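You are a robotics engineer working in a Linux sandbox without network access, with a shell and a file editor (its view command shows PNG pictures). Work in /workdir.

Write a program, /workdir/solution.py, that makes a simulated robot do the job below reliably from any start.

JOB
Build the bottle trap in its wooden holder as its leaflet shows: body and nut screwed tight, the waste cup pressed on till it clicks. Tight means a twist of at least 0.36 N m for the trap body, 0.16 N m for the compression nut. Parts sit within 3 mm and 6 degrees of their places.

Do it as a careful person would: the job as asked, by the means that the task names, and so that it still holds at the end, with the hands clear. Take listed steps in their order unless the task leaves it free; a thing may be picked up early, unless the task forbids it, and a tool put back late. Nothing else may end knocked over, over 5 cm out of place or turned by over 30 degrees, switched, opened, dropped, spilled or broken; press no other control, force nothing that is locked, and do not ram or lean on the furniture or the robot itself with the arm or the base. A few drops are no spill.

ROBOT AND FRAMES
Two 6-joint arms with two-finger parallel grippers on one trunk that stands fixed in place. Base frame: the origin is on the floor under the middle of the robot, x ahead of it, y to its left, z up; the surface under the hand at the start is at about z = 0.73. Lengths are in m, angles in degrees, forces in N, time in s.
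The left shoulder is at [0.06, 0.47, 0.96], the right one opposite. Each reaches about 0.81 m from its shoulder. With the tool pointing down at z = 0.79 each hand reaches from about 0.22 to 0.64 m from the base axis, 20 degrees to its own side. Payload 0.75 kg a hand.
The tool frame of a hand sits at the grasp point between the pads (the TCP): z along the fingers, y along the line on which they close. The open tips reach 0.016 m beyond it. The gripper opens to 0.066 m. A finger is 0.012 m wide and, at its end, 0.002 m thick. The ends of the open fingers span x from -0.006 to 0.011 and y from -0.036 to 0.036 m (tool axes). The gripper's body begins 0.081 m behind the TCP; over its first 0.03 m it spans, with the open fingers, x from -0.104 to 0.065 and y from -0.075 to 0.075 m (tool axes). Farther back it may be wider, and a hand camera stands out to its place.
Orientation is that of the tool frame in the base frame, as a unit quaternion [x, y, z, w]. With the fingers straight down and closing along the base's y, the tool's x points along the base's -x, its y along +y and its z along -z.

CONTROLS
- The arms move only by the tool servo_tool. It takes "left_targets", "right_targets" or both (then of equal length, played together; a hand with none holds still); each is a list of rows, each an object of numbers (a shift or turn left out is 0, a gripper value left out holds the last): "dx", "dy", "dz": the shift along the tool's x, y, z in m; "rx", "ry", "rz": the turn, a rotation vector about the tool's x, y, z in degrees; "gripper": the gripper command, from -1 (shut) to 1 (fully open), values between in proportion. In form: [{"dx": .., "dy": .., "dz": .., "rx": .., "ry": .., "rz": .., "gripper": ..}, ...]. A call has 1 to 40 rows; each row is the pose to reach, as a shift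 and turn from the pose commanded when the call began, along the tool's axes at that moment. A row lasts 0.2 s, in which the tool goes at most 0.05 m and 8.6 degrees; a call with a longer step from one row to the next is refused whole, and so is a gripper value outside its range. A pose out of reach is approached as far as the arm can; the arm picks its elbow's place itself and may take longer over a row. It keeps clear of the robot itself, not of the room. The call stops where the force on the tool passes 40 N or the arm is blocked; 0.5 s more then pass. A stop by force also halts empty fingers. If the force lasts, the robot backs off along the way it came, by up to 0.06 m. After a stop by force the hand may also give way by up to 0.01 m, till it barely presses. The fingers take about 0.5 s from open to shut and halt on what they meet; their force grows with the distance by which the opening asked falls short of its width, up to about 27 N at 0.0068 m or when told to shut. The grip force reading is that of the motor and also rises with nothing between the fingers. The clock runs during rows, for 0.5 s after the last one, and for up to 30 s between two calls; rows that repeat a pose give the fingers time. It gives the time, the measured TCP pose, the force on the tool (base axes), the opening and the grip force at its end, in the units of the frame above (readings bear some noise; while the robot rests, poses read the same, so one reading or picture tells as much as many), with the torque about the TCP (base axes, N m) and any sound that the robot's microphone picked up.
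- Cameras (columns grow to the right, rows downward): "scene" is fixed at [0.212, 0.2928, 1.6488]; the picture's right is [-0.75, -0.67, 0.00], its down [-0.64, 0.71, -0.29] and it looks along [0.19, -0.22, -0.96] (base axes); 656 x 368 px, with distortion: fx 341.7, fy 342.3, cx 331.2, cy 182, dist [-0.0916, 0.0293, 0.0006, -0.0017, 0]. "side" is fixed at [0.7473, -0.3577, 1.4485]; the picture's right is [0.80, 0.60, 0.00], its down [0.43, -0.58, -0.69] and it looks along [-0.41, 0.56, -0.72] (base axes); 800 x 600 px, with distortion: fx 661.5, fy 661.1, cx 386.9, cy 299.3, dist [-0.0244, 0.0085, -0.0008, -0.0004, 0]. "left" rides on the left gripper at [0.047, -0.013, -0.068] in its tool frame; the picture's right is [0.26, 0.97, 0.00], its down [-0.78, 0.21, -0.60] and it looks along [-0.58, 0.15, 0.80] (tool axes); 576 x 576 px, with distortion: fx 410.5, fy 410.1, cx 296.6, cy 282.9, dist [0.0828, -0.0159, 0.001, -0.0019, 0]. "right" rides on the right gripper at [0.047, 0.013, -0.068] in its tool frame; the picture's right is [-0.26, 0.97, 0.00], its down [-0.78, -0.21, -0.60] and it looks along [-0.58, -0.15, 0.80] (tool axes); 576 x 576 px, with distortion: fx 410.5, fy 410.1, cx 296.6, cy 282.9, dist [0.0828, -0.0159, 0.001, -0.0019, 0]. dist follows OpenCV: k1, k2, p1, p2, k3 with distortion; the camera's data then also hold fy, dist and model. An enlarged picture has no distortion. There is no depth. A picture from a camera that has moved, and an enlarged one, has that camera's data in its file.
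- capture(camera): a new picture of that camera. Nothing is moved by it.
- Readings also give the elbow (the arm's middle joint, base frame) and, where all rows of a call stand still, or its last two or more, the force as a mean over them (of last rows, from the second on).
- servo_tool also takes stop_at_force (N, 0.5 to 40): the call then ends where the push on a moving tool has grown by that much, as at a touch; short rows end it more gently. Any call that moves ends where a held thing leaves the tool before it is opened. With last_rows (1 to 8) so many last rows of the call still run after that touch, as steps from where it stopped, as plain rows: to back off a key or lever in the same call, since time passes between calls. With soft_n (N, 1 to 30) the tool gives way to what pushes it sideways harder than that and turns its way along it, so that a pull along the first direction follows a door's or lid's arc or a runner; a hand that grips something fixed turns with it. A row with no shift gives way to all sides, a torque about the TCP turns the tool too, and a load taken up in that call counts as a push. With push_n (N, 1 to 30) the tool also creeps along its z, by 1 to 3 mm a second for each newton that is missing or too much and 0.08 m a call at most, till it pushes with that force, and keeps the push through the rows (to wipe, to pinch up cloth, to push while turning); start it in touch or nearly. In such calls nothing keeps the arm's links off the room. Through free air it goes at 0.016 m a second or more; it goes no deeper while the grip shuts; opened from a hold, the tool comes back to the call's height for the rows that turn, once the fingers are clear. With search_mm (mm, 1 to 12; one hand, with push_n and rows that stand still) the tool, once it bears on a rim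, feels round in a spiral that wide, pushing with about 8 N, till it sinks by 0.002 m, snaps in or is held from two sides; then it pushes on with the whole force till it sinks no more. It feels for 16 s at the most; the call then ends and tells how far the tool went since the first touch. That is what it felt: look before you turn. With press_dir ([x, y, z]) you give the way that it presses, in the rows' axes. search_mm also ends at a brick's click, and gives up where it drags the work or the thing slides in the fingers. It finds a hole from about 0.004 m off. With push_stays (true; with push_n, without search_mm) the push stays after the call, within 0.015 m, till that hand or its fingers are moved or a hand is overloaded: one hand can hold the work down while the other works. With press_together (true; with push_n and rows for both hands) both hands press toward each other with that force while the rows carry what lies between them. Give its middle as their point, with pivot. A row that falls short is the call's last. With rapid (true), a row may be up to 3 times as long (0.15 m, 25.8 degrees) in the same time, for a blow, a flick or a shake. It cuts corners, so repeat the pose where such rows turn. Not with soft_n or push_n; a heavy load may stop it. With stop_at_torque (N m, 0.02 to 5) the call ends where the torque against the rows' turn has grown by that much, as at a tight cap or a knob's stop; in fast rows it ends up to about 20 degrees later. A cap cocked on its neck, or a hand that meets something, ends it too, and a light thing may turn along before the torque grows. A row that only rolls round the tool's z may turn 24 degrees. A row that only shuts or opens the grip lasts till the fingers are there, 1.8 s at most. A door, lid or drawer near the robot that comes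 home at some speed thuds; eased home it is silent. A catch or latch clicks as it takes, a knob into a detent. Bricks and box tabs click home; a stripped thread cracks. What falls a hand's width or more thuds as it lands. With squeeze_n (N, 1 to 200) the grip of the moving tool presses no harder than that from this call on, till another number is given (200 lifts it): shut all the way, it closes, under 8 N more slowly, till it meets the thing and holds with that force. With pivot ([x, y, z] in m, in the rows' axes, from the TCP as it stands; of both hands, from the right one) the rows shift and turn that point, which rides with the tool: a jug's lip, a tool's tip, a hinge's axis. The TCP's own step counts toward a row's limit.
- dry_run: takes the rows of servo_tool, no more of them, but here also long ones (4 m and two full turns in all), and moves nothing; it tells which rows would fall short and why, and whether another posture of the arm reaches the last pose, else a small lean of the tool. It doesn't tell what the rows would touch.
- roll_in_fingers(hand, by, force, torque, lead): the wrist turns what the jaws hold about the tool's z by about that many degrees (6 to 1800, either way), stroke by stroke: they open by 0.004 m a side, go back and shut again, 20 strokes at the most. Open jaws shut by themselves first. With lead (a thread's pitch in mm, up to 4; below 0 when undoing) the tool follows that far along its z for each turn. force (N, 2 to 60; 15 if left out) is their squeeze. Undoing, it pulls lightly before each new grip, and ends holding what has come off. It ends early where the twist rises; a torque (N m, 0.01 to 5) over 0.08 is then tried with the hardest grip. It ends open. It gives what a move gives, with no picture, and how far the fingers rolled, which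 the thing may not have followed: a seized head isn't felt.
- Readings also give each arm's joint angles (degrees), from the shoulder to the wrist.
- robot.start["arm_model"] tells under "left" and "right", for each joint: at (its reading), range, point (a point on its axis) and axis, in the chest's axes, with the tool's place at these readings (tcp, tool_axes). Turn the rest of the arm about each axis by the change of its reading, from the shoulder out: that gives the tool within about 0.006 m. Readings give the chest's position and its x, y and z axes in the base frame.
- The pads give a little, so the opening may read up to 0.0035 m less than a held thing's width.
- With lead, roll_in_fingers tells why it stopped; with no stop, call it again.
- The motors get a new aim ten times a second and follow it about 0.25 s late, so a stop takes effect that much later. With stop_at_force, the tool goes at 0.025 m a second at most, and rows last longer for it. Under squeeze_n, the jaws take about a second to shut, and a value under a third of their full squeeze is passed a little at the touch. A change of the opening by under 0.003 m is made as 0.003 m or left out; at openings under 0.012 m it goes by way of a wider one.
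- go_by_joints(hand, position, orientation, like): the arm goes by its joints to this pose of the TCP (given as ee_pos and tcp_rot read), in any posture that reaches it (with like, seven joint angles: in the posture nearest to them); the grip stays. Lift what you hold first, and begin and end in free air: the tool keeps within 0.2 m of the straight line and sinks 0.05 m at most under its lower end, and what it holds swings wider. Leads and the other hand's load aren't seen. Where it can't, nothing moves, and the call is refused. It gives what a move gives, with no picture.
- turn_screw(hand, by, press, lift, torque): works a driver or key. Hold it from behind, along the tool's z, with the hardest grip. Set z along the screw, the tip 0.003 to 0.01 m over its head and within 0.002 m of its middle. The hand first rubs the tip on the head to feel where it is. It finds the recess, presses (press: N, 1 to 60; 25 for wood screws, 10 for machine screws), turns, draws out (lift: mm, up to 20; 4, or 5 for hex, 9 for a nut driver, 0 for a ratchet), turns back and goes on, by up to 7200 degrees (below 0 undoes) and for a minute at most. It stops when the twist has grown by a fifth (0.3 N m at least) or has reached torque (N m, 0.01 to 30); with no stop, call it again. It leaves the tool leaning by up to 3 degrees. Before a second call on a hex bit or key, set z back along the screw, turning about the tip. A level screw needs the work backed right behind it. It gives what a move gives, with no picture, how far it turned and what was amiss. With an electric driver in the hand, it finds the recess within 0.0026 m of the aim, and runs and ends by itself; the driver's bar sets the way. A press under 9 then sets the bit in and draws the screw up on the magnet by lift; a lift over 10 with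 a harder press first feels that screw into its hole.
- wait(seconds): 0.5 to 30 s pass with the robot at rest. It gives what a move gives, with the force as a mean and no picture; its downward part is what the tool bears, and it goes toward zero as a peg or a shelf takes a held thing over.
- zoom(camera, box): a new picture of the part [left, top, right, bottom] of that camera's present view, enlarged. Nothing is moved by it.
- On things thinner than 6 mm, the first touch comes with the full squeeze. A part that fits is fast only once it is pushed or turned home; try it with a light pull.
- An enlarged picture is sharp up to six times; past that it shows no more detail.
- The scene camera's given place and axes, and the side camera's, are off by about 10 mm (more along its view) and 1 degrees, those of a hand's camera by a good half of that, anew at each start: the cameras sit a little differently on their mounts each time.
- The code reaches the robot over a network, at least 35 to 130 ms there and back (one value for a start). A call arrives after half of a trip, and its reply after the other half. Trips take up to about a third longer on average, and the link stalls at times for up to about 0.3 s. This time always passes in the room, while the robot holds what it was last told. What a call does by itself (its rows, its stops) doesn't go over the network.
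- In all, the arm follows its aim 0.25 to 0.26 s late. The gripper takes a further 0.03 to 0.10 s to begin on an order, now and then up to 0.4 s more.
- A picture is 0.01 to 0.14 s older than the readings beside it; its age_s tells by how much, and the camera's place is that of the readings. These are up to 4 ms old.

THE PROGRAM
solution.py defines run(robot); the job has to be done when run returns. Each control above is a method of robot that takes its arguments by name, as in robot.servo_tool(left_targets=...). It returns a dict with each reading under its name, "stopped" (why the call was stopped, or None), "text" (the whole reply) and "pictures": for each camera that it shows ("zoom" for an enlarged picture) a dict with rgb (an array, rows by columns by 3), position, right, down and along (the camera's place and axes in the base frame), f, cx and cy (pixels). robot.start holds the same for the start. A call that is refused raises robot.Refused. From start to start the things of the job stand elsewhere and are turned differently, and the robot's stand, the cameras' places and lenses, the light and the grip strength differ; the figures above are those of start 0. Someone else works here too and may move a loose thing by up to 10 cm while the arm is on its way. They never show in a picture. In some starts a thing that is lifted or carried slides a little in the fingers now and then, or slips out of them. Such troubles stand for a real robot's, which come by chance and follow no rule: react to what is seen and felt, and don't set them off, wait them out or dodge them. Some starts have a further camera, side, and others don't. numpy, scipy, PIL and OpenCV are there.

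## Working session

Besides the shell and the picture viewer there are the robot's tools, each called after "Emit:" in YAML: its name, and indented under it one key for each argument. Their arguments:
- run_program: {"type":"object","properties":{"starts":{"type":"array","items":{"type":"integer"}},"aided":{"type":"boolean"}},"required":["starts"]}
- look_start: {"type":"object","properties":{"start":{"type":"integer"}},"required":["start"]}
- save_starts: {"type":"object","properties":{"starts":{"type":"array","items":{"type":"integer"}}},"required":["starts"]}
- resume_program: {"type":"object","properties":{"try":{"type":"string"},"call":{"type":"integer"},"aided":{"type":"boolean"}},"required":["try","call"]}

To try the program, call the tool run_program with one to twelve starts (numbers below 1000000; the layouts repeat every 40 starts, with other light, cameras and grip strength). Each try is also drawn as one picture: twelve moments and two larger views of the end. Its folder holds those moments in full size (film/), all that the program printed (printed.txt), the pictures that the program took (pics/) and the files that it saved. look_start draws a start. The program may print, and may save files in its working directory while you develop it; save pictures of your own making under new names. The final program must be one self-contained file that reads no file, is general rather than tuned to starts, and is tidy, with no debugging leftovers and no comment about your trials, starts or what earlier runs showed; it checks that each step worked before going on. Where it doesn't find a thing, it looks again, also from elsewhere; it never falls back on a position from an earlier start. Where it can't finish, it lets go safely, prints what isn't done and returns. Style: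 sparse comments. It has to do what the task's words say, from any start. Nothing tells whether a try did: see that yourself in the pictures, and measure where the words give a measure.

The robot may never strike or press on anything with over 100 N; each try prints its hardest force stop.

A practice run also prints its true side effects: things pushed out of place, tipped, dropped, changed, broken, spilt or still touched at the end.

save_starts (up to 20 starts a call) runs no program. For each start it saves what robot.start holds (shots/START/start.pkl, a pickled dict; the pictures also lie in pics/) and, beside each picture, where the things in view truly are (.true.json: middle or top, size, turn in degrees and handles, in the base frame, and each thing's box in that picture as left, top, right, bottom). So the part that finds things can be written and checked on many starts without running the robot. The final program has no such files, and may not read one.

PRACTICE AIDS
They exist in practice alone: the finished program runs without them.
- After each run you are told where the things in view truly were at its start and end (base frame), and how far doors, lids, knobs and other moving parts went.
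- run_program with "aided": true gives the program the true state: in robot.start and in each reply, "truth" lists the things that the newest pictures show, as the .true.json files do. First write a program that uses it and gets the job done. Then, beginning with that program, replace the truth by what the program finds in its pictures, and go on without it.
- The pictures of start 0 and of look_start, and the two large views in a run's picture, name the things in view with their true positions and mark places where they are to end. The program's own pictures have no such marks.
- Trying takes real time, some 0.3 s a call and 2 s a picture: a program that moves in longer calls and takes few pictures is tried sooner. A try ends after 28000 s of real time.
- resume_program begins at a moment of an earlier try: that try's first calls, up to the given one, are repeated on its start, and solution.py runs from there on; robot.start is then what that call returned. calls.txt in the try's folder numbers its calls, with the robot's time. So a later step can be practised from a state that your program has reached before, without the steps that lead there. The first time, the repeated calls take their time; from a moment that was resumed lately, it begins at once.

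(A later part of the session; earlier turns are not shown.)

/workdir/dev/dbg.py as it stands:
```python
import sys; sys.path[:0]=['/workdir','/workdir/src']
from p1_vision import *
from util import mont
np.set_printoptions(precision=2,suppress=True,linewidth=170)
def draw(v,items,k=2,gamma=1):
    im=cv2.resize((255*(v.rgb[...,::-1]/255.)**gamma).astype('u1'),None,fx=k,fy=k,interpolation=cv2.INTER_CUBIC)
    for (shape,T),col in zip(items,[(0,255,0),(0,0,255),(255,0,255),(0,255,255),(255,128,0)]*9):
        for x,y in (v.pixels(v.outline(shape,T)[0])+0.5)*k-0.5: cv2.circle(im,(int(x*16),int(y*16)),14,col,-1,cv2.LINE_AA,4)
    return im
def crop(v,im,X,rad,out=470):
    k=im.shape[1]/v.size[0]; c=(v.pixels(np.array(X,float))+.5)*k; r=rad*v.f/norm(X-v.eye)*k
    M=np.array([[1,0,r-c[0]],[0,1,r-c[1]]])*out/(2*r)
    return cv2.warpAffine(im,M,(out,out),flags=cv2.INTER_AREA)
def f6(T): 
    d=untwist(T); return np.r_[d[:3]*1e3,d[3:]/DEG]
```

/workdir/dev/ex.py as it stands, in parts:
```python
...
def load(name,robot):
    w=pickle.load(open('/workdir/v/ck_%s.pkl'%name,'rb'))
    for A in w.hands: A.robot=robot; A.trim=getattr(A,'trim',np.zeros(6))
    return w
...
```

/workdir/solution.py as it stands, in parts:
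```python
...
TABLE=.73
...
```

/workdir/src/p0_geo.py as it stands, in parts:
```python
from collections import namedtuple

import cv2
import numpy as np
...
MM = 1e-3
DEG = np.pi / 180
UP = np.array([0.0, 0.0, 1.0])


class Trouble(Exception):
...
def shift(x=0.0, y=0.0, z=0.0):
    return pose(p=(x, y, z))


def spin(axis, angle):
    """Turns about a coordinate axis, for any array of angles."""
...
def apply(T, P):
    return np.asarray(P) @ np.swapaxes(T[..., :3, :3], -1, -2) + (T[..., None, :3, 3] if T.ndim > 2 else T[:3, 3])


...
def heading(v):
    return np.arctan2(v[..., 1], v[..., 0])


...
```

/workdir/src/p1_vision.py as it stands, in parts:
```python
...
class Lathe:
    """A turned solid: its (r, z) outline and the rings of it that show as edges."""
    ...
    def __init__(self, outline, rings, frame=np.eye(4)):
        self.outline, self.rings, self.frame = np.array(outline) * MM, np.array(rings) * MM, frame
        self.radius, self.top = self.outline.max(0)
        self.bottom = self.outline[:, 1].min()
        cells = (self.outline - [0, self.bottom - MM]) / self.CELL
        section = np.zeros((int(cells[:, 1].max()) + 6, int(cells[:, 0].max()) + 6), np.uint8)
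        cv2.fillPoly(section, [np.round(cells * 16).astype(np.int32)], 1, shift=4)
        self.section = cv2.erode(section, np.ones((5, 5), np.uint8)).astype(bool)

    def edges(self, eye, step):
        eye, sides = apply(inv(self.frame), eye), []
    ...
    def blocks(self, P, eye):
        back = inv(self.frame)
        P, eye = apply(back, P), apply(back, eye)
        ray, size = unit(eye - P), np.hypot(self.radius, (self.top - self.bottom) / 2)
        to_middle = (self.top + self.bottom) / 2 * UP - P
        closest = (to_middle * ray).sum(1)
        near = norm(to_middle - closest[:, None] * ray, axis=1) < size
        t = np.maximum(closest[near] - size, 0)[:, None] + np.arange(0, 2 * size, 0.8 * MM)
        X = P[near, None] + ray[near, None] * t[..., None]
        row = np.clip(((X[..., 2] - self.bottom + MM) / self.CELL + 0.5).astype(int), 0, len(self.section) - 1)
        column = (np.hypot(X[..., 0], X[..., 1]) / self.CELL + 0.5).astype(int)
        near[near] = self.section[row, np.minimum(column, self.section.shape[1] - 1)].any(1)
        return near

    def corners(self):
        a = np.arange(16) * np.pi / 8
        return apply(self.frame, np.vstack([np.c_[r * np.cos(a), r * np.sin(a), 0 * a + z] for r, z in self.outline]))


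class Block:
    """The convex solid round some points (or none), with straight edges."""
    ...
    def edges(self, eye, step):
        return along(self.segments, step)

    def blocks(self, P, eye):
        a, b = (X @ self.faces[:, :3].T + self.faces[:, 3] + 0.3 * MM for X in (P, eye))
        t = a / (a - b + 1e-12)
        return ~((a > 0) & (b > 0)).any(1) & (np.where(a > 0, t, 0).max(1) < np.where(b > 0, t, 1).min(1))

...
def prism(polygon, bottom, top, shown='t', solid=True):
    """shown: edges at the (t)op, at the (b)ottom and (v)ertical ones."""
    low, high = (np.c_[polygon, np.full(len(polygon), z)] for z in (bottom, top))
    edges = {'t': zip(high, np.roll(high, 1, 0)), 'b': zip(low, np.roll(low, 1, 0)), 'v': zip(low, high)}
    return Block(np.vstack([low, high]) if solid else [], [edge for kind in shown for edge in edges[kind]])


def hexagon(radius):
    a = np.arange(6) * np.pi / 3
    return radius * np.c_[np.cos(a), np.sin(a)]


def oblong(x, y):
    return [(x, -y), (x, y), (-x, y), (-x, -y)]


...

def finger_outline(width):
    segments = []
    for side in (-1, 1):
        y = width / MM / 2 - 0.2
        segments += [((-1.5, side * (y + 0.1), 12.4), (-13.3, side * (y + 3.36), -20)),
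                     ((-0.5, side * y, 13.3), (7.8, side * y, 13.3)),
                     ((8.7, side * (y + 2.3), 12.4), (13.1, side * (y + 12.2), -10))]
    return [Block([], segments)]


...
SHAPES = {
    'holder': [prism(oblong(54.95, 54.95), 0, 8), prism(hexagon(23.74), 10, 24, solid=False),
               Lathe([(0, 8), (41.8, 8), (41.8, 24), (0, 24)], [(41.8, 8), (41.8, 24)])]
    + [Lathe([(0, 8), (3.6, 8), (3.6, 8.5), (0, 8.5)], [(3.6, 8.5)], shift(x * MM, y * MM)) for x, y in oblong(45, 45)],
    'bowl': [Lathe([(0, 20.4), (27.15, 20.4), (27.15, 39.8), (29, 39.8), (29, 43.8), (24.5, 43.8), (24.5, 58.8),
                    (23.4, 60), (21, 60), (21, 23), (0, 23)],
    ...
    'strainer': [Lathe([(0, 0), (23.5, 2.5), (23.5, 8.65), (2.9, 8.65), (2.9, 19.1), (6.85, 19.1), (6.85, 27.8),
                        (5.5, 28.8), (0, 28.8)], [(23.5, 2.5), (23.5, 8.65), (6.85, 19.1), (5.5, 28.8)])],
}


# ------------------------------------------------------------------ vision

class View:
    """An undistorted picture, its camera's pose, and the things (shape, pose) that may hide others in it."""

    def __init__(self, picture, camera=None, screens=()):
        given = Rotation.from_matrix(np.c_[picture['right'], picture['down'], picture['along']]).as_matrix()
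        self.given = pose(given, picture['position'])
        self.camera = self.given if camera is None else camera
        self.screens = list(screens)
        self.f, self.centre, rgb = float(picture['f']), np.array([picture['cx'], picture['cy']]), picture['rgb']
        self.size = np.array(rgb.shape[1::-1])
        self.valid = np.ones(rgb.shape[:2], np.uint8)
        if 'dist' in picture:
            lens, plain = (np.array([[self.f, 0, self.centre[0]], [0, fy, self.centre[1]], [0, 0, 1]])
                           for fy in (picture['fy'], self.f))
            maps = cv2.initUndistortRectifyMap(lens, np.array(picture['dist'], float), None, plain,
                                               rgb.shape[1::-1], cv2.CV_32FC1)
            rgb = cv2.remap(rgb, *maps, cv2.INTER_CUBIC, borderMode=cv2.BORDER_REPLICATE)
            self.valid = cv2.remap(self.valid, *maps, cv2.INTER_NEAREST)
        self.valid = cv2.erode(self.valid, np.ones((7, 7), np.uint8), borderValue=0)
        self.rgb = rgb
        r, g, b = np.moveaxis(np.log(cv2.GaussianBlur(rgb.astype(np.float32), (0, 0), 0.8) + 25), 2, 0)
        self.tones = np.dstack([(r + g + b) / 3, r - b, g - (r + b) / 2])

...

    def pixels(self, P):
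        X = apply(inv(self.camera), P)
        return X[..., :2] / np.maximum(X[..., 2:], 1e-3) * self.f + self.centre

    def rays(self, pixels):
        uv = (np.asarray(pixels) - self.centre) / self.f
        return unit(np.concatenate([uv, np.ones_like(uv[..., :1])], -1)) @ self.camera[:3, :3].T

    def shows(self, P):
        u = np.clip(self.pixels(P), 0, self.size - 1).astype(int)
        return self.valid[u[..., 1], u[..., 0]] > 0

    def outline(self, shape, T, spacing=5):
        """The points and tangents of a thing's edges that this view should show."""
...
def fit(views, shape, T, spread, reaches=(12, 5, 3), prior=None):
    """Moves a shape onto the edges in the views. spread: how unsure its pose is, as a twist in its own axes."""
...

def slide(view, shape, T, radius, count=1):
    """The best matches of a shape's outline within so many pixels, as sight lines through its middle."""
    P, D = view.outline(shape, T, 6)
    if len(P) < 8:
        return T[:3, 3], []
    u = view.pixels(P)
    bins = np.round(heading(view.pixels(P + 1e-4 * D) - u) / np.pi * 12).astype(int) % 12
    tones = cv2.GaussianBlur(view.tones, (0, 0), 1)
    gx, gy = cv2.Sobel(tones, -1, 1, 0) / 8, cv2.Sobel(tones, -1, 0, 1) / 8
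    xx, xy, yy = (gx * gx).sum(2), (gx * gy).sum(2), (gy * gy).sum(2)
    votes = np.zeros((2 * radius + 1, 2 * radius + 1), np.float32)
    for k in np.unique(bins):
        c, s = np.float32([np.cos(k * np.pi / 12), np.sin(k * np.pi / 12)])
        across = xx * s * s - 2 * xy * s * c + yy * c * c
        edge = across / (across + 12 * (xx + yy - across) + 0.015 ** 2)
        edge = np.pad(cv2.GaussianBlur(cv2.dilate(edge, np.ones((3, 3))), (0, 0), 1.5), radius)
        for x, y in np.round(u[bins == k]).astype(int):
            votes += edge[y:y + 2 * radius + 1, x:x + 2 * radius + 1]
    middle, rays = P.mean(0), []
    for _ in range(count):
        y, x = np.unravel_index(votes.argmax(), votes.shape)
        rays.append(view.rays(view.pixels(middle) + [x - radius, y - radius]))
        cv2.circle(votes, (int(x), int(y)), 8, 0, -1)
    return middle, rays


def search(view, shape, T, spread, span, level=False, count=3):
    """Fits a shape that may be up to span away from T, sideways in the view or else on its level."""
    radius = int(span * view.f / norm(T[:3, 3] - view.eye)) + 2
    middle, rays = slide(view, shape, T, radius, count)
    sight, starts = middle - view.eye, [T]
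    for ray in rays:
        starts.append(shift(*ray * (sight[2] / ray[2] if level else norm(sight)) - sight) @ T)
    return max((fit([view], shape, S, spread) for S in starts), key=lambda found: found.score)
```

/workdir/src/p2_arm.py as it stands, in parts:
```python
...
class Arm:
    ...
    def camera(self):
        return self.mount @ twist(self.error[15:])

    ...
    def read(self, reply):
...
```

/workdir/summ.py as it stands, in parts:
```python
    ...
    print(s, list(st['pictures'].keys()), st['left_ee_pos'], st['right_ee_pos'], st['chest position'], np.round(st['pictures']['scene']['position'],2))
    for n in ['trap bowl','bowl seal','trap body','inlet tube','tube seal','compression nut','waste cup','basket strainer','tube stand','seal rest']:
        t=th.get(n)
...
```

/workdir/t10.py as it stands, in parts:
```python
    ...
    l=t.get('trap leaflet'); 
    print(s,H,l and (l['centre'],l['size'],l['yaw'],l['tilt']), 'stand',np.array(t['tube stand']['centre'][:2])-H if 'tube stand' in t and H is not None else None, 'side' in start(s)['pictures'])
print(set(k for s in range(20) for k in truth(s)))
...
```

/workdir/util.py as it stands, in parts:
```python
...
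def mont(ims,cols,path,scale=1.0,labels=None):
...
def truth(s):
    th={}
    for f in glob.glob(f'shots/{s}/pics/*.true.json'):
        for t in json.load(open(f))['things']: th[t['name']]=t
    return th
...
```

View /workdir/v/a.png

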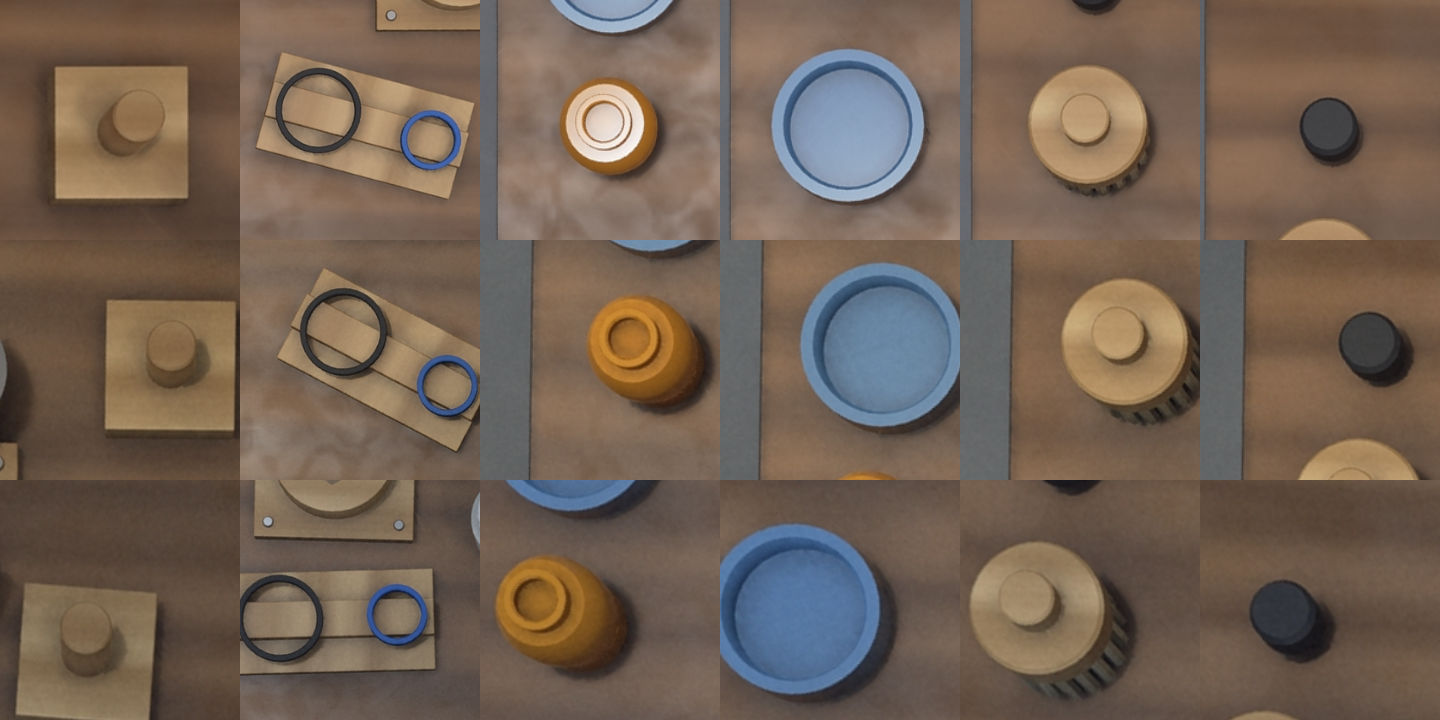

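```bash
cd /workdir; python - <<'E'
import re
s=open('src/p1_vision.py').read()
s=s.replace('''        self.section = cv2.erode(section, np.ones((5, 5), np.uint8)).astype(bool)
''','''        self.section = cv2.erode(section, np.ones((5, 5), np.uint8)).astype(bool)
        self.hull = ConvexHull(np.vstack([self.outline, self.outline * [-1, 1]])).equations
''')
s=s.replace('''        return near

    def corners(self):''','''        return near

    def gap(self, P):
        P = apply(inv(self.frame), P)
        return (np.c_[np.hypot(P[:, 0], P[:, 1]), P[:, 2]] @ self.hull[:, :2].T + self.hull[:, 2]).max(1)

    def corners(self):''')
s=s.replace('''    def corners(self):
        return self.points
''','''    def gap(self, P):
        return (P @ self.faces[:, :3].T + self.faces[:, 3]).max(1)

    def corners(self):
        return self.points
''')
s=s.replace('''def finger_outline(width):''','''def disc(radius, bottom, top):
    return Lathe([(0, bottom), (radius, bottom), (radius, top), (0, top)], [(radius, top)])


def finger_outline(width):''')
s=s.replace('''    'holder': [prism(oblong(54.95, 54.95), 0, 8), prism(hexagon(23.74), 10, 24, solid=False),
               Lathe([(0, 8), (41.8, 8), (41.8, 24), (0, 24)], [(41.8, 8), (41.8, 24)])]''','''    'holder': [prism(oblong(54.95, 54.95), 0, 8), prism(hexagon(23.74), 10, 24, solid=False),
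               Lathe([(0, 8), (41.8, 8), (41.8, 24), (0, 24)], [(41.8, 8), (41.8, 24)])]''')
s=s.replace('''(6.85, 19.1), (5.5, 28.8)])],
}
''','''(6.85, 19.1), (5.5, 28.8)])],
    'seal rest': [prism(oblong(35, 70), 0, 6), prism(oblong(12, 70), 6, 14)],
    'tube stand': [prism(oblong(30, 30), 0, 10), disc(11.5, 10, 34)],
    'soap tank': [Lathe([(0, 0), (23.5, 0), (23.5, 36), (20, 40), (13.3, 40), (13.3, 46), (9.5, 46), (9.5, 41),
                         (0, 41)], [(23.5, 36), (13.3, 46), (9.5, 46)])],
    'drip dish': [Lathe([(0, 0), (37, 0), (37, 16), (31, 16), (31, 4), (0, 4)], [(37, 16), (31, 16), (31, 4)])],
    'bristle head': [disc(28, 0, 28), disc(11.5, 28, 39)],
    'tank cap': [disc(13.5, 0, 18)],
    'leaflet': [Block([(x, y, z) for x, z in ((-96.5, 0), (96.5, 0), (0, 265)) for y in (-210, 210)],
                      [((-96.5, -210, 0), (-96.5, 210, 0)), ((-96.5, -210, 0), (-70, -210, 73)),
                       ((-96.5, 210, 0), (-70, 210, 73))])],
}


def middle_of(name):
    """The middle of a thing in its own axes, and its radius."""
    P = np.vstack([solid.corners() for solid in SHAPES[name]])
    middle = (P.min(0) + P.max(0)) / 2
    return middle, norm(P - middle, axis=1).max()
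''')
# cached ridge maps
old=s[s.index('def slide('):s.index('def search(')]
new='''def slide(view, shape, T, radius, count=1):
    """The best matches of a shape's outline within so many pixels, as sight lines through its middle."""
    P, D = view.outline(shape, T, 6)
    if len(P) < 8:
        return T[:3, 3], []
    ridges = np.pad(view.ridges, [(0, 0), (radius, radius), (radius, radius)])
    votes = np.zeros((2 * radius + 1, 2 * radius + 1), np.float32)
    for k, (x, y) in zip(view.directions(P, D), np.round(view.pixels(P)).astype(int)):
        votes += ridges[k, y:y + 2 * radius + 1, x:x + 2 * radius + 1]
    middle = P.mean(0)
    return middle, [view.rays(view.pixels(middle) + [x - radius, y - radius]) for x, y in peaks(votes, count, 8)]


'''
s=s.replace(old,'''def peaks(votes, count, apart):
    votes = votes.copy()
    for _ in range(count):
        y, x = np.unravel_index(votes.argmax(), votes.shape)
        cv2.circle(votes, (int(x), int(y)), apart, 0, -1)
        yield x, y


'''+new)
s=s.replace('''    def pixels(self, P):''','''    @cached_property
    def ridges(self):
        """For each of twelve directions, a blurred map of the edges that run that way."""
        tones = cv2.GaussianBlur(self.tones, (0, 0), 0.9)
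        gx, gy = cv2.Sobel(tones, -1, 1, 0) / 8, cv2.Sobel(tones, -1, 0, 1) / 8
        xx, xy, yy = (gx * gx).sum(2), (gx * gy).sum(2), (gy * gy).sum(2)
        maps = []
        for c, s in np.float32([np.cos(np.arange(12) * np.pi / 12), np.sin(np.arange(12) * np.pi / 12)]).T:
            across = xx * s * s - 2 * xy * s * c + yy * c * c
            edge = self.valid * across / (across + 12 * (xx + yy - across) + 0.015 ** 2)
            maps.append(cv2.GaussianBlur(cv2.dilate(edge, np.ones((3, 3))), (0, 0), 1.5))
        return np.array(maps)

    def directions(self, P, D):
        return np.round(heading(self.pixels(P + 1e-4 * D) - self.pixels(P)) / np.pi * 12).astype(int) % 12

    def pixels(self, P):''')
s=s.replace("self.valid = np.ones(rgb.shape[:2], np.uint8)","self.valid = picture.get('valid', np.ones(rgb.shape[:2], np.uint8))")
open('src/p1_vision.py','w').write(s)
s=open('src/p0_geo.py').read()
s=s.replace("from collections import namedtuple\n","from collections import namedtuple\nfrom functools import cached_property\n")
s=s.replace("UP = np.array([0.0, 0.0, 1.0])\n","UP = np.array([0.0, 0.0, 1.0])\nTABLE = 0.73\n")
open('src/p0_geo.py','w').write(s)
E
cat > src/p4_survey.py <<'E'
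from p3_hand import *


# ------------------------------------------------------------------ survey

CORNER, EXTENT = np.array([0.86, 0.5]), np.array([0.7, 1.0])


def lying(height, roll=0, slope=0):
    return shift(z=height * MM) @ spin(1, np.pi / 2 - slope * DEG) @ spin(2, roll * DEG)


# The ways a thing may rest on the table, each with the turn after which it looks the same.
RESTS = {
    'holder': [(np.eye(4), 180)], 'seal rest': [(np.eye(4), 180)], 'tube stand': [(np.eye(4), 90)],
    'body': [(lying(29.5, 77), 360), (lying(29.5, -77), 360)],
    'tube': [(np.eye(4), 0), (lying(16, 0, 3.5), 360)],
}


def from_above(pictures, camera, cell):
    """Joins pictures taken from one point into a view that looks straight down."""
    def lens(p):
        return np.array([[p['f'], 0, p['cx']], [0, p['f'], p['cy']], [0, 0, 1]]) @ [p['right'], p['down'], p['along']]

    eye, size = camera[:3, 3], tuple((EXTENT[::-1] / cell).astype(int))
    cy, cx = (CORNER - eye[:2]) / cell
    plan = dict(position=eye, right=[0, -1, 0], down=[-1, 0, 0], along=[0, 0, -1], f=(eye[2] - TABLE) / cell,
                cx=cx, cy=cy)
    canvas = np.zeros(size[::-1] + (4,), np.uint8)
    for picture in pictures:
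        view = View(picture)
        axes = dict(zip(('right', 'down', 'along'), camera[:3, :3].T))
        rgb = cv2.GaussianBlur(view.rgb, (0, 0), max(0.1, 0.4 * (cell * view.f / (eye[2] - TABLE) - 1)))
        tile = cv2.warpPerspective(np.dstack([rgb, view.valid]), lens(plan) @ inv(lens(dict(picture, **axes))), size)
        canvas = np.where(tile[..., 3:] > 0, tile, canvas)
    return View(dict(plan, rgb=canvas[..., :3].copy(), valid=canvas[..., 3].copy()))


def ballot(view, shape, T, cell=2.5 * MM):
    """For each shift of a thing over the table, the share of its level edges that a view from above shows."""
    eye = apply(T, np.vstack([solid.corners() for solid in shape])).mean(0) + UP
    P, D = (np.vstack(column) for column in zip(*(solid.edges(apply(inv(T), eye), 6 * MM) for solid in shape)))
    keep = np.abs(D @ T[2, :3]) < 0.5
    for solid in shape:
        keep &= ~solid.blocks(P, apply(inv(T), eye))
    P, D = apply(shift(*CORNER, TABLE) @ T, P[keep]), D[keep] @ T[:3, :3].T * [1, 1, 0]
    size, votes = tuple((EXTENT[::-1] / cell).astype(int)), 0
    for k, (x, y), z in zip(view.directions(P, D), view.pixels(P), P[:, 2]):
        scale = cell * view.f / (view.eye[2] - z)
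        votes += cv2.warpAffine(view.ridges[k], np.array([[scale, 0, x], [0, scale, y]]), size,
                                flags=cv2.WARP_INVERSE_MAP | cv2.INTER_NEAREST)
    return votes / len(P)


def spread_on_table(T, turn=0.1):
    """How unsure the pose of a resting thing is, in its own axes."""
    upward = np.abs(T[2, :3]) > 0.7
    return np.r_[np.where(upward, 0.5 * MM, 6 * MM), np.where(upward, turn, 0.01 if upward[2] else 0.05)]


def candidates(coarse, fine, name, rests, count=5, cell=2.5 * MM):
    """The best matches of a thing anywhere on the table."""
    centre = middle_of(name)[0]
    poses = [spin(2, a * DEG) @ shift(*-apply(T, centre)[:2]) @ T
             for T, period in rests for a in (range(-period // 2, period // 2, 10) or [0])]
    votes = np.array([ballot(coarse, SHAPES[name], T, cell) for T in poses])
    found = []
    for x, y in peaks(votes.max(0), count, 8):
        near = votes[:, max(y - 4, 0):y + 5, max(x - 4, 0):x + 5]
        for k in np.argsort(-near.max((1, 2)))[:1 + min(len(poses) // 12, 5)]:
            dy, dx = np.unravel_index(near[k].argmax(), near[k].shape)
            T = shift(*CORNER - cell * np.array([max(y - 4, 0) + dy, max(x - 4, 0) + dx]), TABLE) @ poses[k]
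            found.append(fit([fine], SHAPES[name], T, spread_on_table(T), (8, 4, 3)))
    return sorted(found, key=lambda f: -f.score)
E
cat > t2.py <<'E'
import sys,pickle,time; sys.path[:0]=['/workdir/dev','/workdir/src']
from p4_survey import *
from dbg import *
from util import truth
N={'bowl':'trap bowl','body':'trap body','tube':'inlet tube','nut':'compression nut','cup':'waste cup','strainer':'basket strainer','leaflet':'trap leaflet'}
for s in eval(sys.argv[1]):
    out,r,st=pickle.load(open(f'runs/033_start{s}/tiles.pkl','rb')); pics=[z for b,z in out]
    t=time.time(); cam=View(pics[0]).given
    fine=from_above(pics,cam,.6*MM); coarse=from_above(pics,cam,1.3*MM); th=truth(s); th.update({t['name']:t for t in r['truth']})
    print(s,'%.1f'%(time.time()-t))
    for n in SHAPES:
        t=time.time()
        c=candidates(coarse,fine,n,RESTS.get(n,[(np.eye(4),20 if n=='leaflet' else 0)]))
        tr=th.get(N.get(n,n)); m=middle_of(n)[0]; o=[]
        for f in c:
            X=apply(f.pose,m)
            if any(norm(X-y)<.02 for y,_ in o): continue
            near=min(th.values(),key=lambda t:norm(X[:2]-t['centre'][:2]))
            o.append((X,'%s %.2f'%('OK' if near is tr and norm(X[:2]-tr['centre'][:2])<.04 else near['name'].split()[-1] if norm(X[:2]-near['centre'][:2])<.04 else '-',f.score)))
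        print('  %-12s %.1fs'%(n,time.time()-t),' | '.join(x for _,x in o[:4]))
E
python t2.py "[0,3]"
```

```text
0 0.7
  holder       0.8s - 0.89 | - 0.29 | - 0.29 | - 0.29
  bowl         0.1s OK 0.72 | seal 0.52 | tank 0.35 | dish 0.32
  bowl seal    0.1s OK 0.93 | cup 0.55 | bowl 0.47 | dish 0.47
  body         1.5s OK 0.76 | OK 0.65 | seal 0.49 | stand 0.29
  tube         0.6s OK 0.81 | tank 0.51 | cup 0.46 | strainer 0.37
  tube seal    0.1s OK 0.86 | - 0.43 | strainer 0.39 | tank 0.38
  nut          0.1s OK 0.87 | bowl 0.44 | tank 0.41 | seal 0.38
  cup          0.1s OK 0.92 | seal 0.59 | dish 0.52 | nut 0.49
  strainer     0.1s OK 0.91 | tank 0.61 | bowl 0.48 | seal 0.34
  seal rest    0.5s OK 0.84 | - 0.44 | - 0.44 | - 0.43
  tube stand   0.1s OK 0.82 | - 0.58 | seal 0.53 | nut 0.37
  soap tank    0.1s OK 0.75 | strainer 0.58 | cup 0.44 | seal 0.33
  drip dish    0.1s OK 0.88 | cup 0.50 | seal 0.43 | bowl 0.30
  bristle head 0.0s OK 0.79 | cup 0.54 | seal 0.49 | nut 0.43
  tank cap     0.0s OK 0.83 | - 0.68 | - 0.65 | seal 0.60
  leaflet      0.1s - 0.91 | - 0.70 | - 0.69 | - 0.55
3 0.6
  holder       0.7s - 0.46 | - 0.32 | - 0.31 | dish 0.22
  bowl         0.1s OK 0.51 | seal 0.48 | tank 0.35 | strainer 0.34
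  bowl seal    0.1s OK 0.54 | - 0.51 | strainer 0.45 | tank 0.39
  body         1.6s - 0.50 | - 0.47 | stand 0.46 | - 0.32
  tube         0.5s seal 0.61 | OK 0.58 | OK 0.50 | tank 0.44
  tube seal    0.0s - 0.64 | - 0.57 | OK 0.49 | strainer 0.38
  nut          0.0s seal 0.56 | - 0.54 | - 0.52 | tank 0.41
  cup          0.1s seal 0.75 | - 0.49 | - 0.44 | nut 0.40
  strainer     0.0s OK 0.58 | - 0.50 | - 0.50 | tank 0.50
  seal rest    0.3s tube 0.61 | - 0.53 | - 0.47 | - 0.47
  tube stand   0.1s - 0.55 | seal 0.47 | - 0.44 | - 0.38
  soap tank    0.0s OK 0.62 | strainer 0.60 | - 0.51 | seal 0.49
  drip dish    0.1s OK 0.50 | seal 0.42 | - 0.37 | - 0.33
  bristle head 0.0s OK 0.67 | - 0.64 | - 0.45 | tank 0.42
  tank cap     0.0s - 0.67 | - 0.63 | tank 0.62 | seal 0.53
  leaflet      0.1s tank 0.85 | - 0.76 | - 0.75
```

```bash
cd /workdir; cat > t3.py <<'E'
import sys,pickle,time; sys.path[:0]=['/workdir/dev','/workdir/src']
from p4_survey import *
from dbg import *
from util import truth
s=int(sys.argv[1])
out,r,st=pickle.load(open(f'runs/033_start{s}/tiles.pkl','rb')); pics=[z for b,z in out]
cam=View(pics[0]).given; print(cam)
fine=from_above(pics,cam,.6*MM); coarse=from_above(pics,cam,1.3*MM)
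it=[]
for n in SHAPES:
    c=candidates(coarse,fine,n,RESTS.get(n,[(np.eye(4),20 if n=='leaflet' else 0)])); it.append((SHAPES[n],c[0].pose))
cv2.imwrite('v/a.png',draw(fine,it,1)[150:1100,300:1500])
E
python t3.py 3
```

```text
[[ 0.2  -0.93  0.31  0.19]
 [-0.98 -0.19  0.06 -0.13]
 [-0.   -0.31 -0.95  1.71]
 [ 0.    0.    0.    1.  ]]
```

View /workdir/v/a.png

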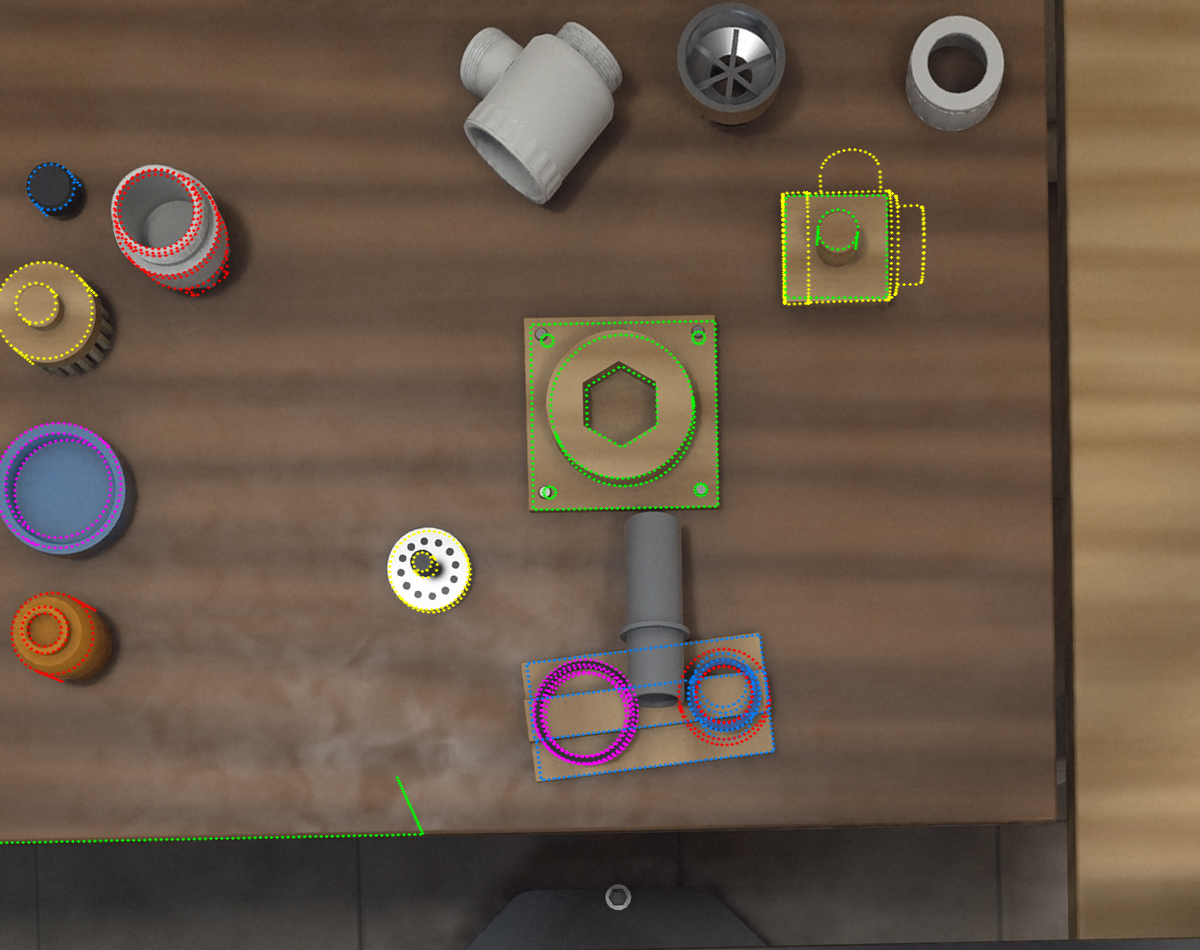

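```bash
cd /workdir; cat > t4.py <<'E'
import sys,pickle,time; sys.path[:0]=['/workdir/dev','/workdir/src']
from p4_survey import *
from dbg import *
from util import truth
S={}
for s in range(20):
    for k,t in truth(s).items(): S.setdefault(k,set()).add(tuple(t['size']))
print({k:v for k,v in S.items() if 'towel' not in k})
for s in range(10):
    out,r,st=pickle.load(open(f'runs/033_start{s}/tiles.pkl','rb')); pics=[z for b,z in out]
    cam=View(pics[0]).given
    fine=from_above(pics,cam,.6*MM); coarse=from_above(pics,cam,1.3*MM)
    c=candidates(coarse,fine,'holder',RESTS['holder'])[0]
    f=fit([fine],SHAPES['holder'],c.pose,[.03,.03,.03,.015,.015,.05],(10,6,4,3,3))
    print(s,'%.2f %.2f'%(c.score,f.score),f6(f.pose),fine.eye)
E
python t4.py
```

```text
{'trap bowl': {(0.058, 0.058, 0.06)}, 'bowl seal': {(0.059, 0.059, 0.004)}, 'inlet tube': {(0.04, 0.04, 0.105)}, 'tube seal': {(0.041, 0.041, 0.006)}, 'basket strainer': {(0.047, 0.047, 0.029)}, 'trap body': {(0.081, 0.058, 0.08)}, 'compression nut': {(0.054, 0.054, 0.024)}, 'waste cup': {(0.06, 0.06, 0.039)}, 'soap tank': {(0.047, 0.047, 0.046)}, 'drip dish': {(0.074, 0.074, 0.016)}, 'bristle head': {(0.056, 0.056, 0.039)}, 'tube stand': {(0.06, 0.06, 0.034)}, 'tank cap': {(0.027, 0.027, 0.018)}, 'seal rest': {(0.07, 0.14, 0.014)}, 'trap leaflet': {(0.42, 0.193, 0.265)}, 'plate divider': {(0.104, 0.006, 0.083)}}
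0 0.89 0.94 [432.74  85.38 723.42  -0.4    0.22   0.05] [0.21 0.29 1.65]
1 0.91 0.93 [507.23 -73.74 733.83  -0.28  -1.1    0.18] [0.3  0.21 1.67]
2 0.92 0.92 [ 436.15 -132.15  728.68   -0.34    0.03   -0.73] [-0.02 -0.21  2.05]
3 0.46 0.92 [510.22 -55.5  759.5    0.48  -1.56   1.2 ] [ 0.19 -0.13  1.71]
4 0.85 0.91 [ 444.97 -127.35  736.99   -0.94   -1.28    0.28] [ 0.29 -0.    1.72]
5 0.91 0.91 [450.37  39.43 731.38   0.05  -0.3   -0.61] [0.25 0.05 1.74]
6 0.75 0.92 [423.6  -91.4  716.14   1.08   0.87  -1.16] [ 0.08 -0.2   1.66]
7 0.61 0.91 [ 424.13 -113.25  747.62   -0.03    0.21   -0.23] [ 0.23 -0.01  1.71]
8 0.72 0.92 [442.33  70.98 743.09  -1.67  -0.21  -0.18] [0.25 0.23 1.71]
9 0.87 0.93 [442.6  118.11 723.56   1.23  -0.46  -0.54] [0.24 0.2  1.69]
```

```bash
cd /workdir; cat > t4.py <<'E'
import sys,pickle,time; sys.path[:0]=['/workdir/dev','/workdir/src']
from p4_survey import *
from dbg import *
ims=[]
for s in range(10):
    out,r,st=pickle.load(open(f'runs/033_start{s}/tiles.pkl','rb')); pics=[z for b,z in out]
    cam=View(pics[0]).given
    v=from_above(pics,cam,1.3*MM)
    t=np.median(v.tones[150:450,250:550][v.valid[150:450,250:550]>0],0); d=v.tones-t
    pale=np.clip((d[...,0]-d[...,1])/1.2,0,1)*v.valid
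    print(s,t); ims.append((pale*255).astype('u1'))
mont(ims,4,'v/a.png',.47)
E
python t4.py
```

```text
0 [ 4.74  0.39 -0.01]
1 [ 4.69  0.35 -0.  ]
2 [ 4.79  0.35 -0.  ]
3 [ 4.76  0.32 -0.01]
4 [ 4.74  0.47 -0.01]
5 [ 4.62  0.36 -0.02]
6 [ 4.71  0.26 -0.01]
7 [ 4.64  0.39 -0.01]
8 [ 4.78  0.4  -0.03]
9 [4.43 0.4  0.  ]
```

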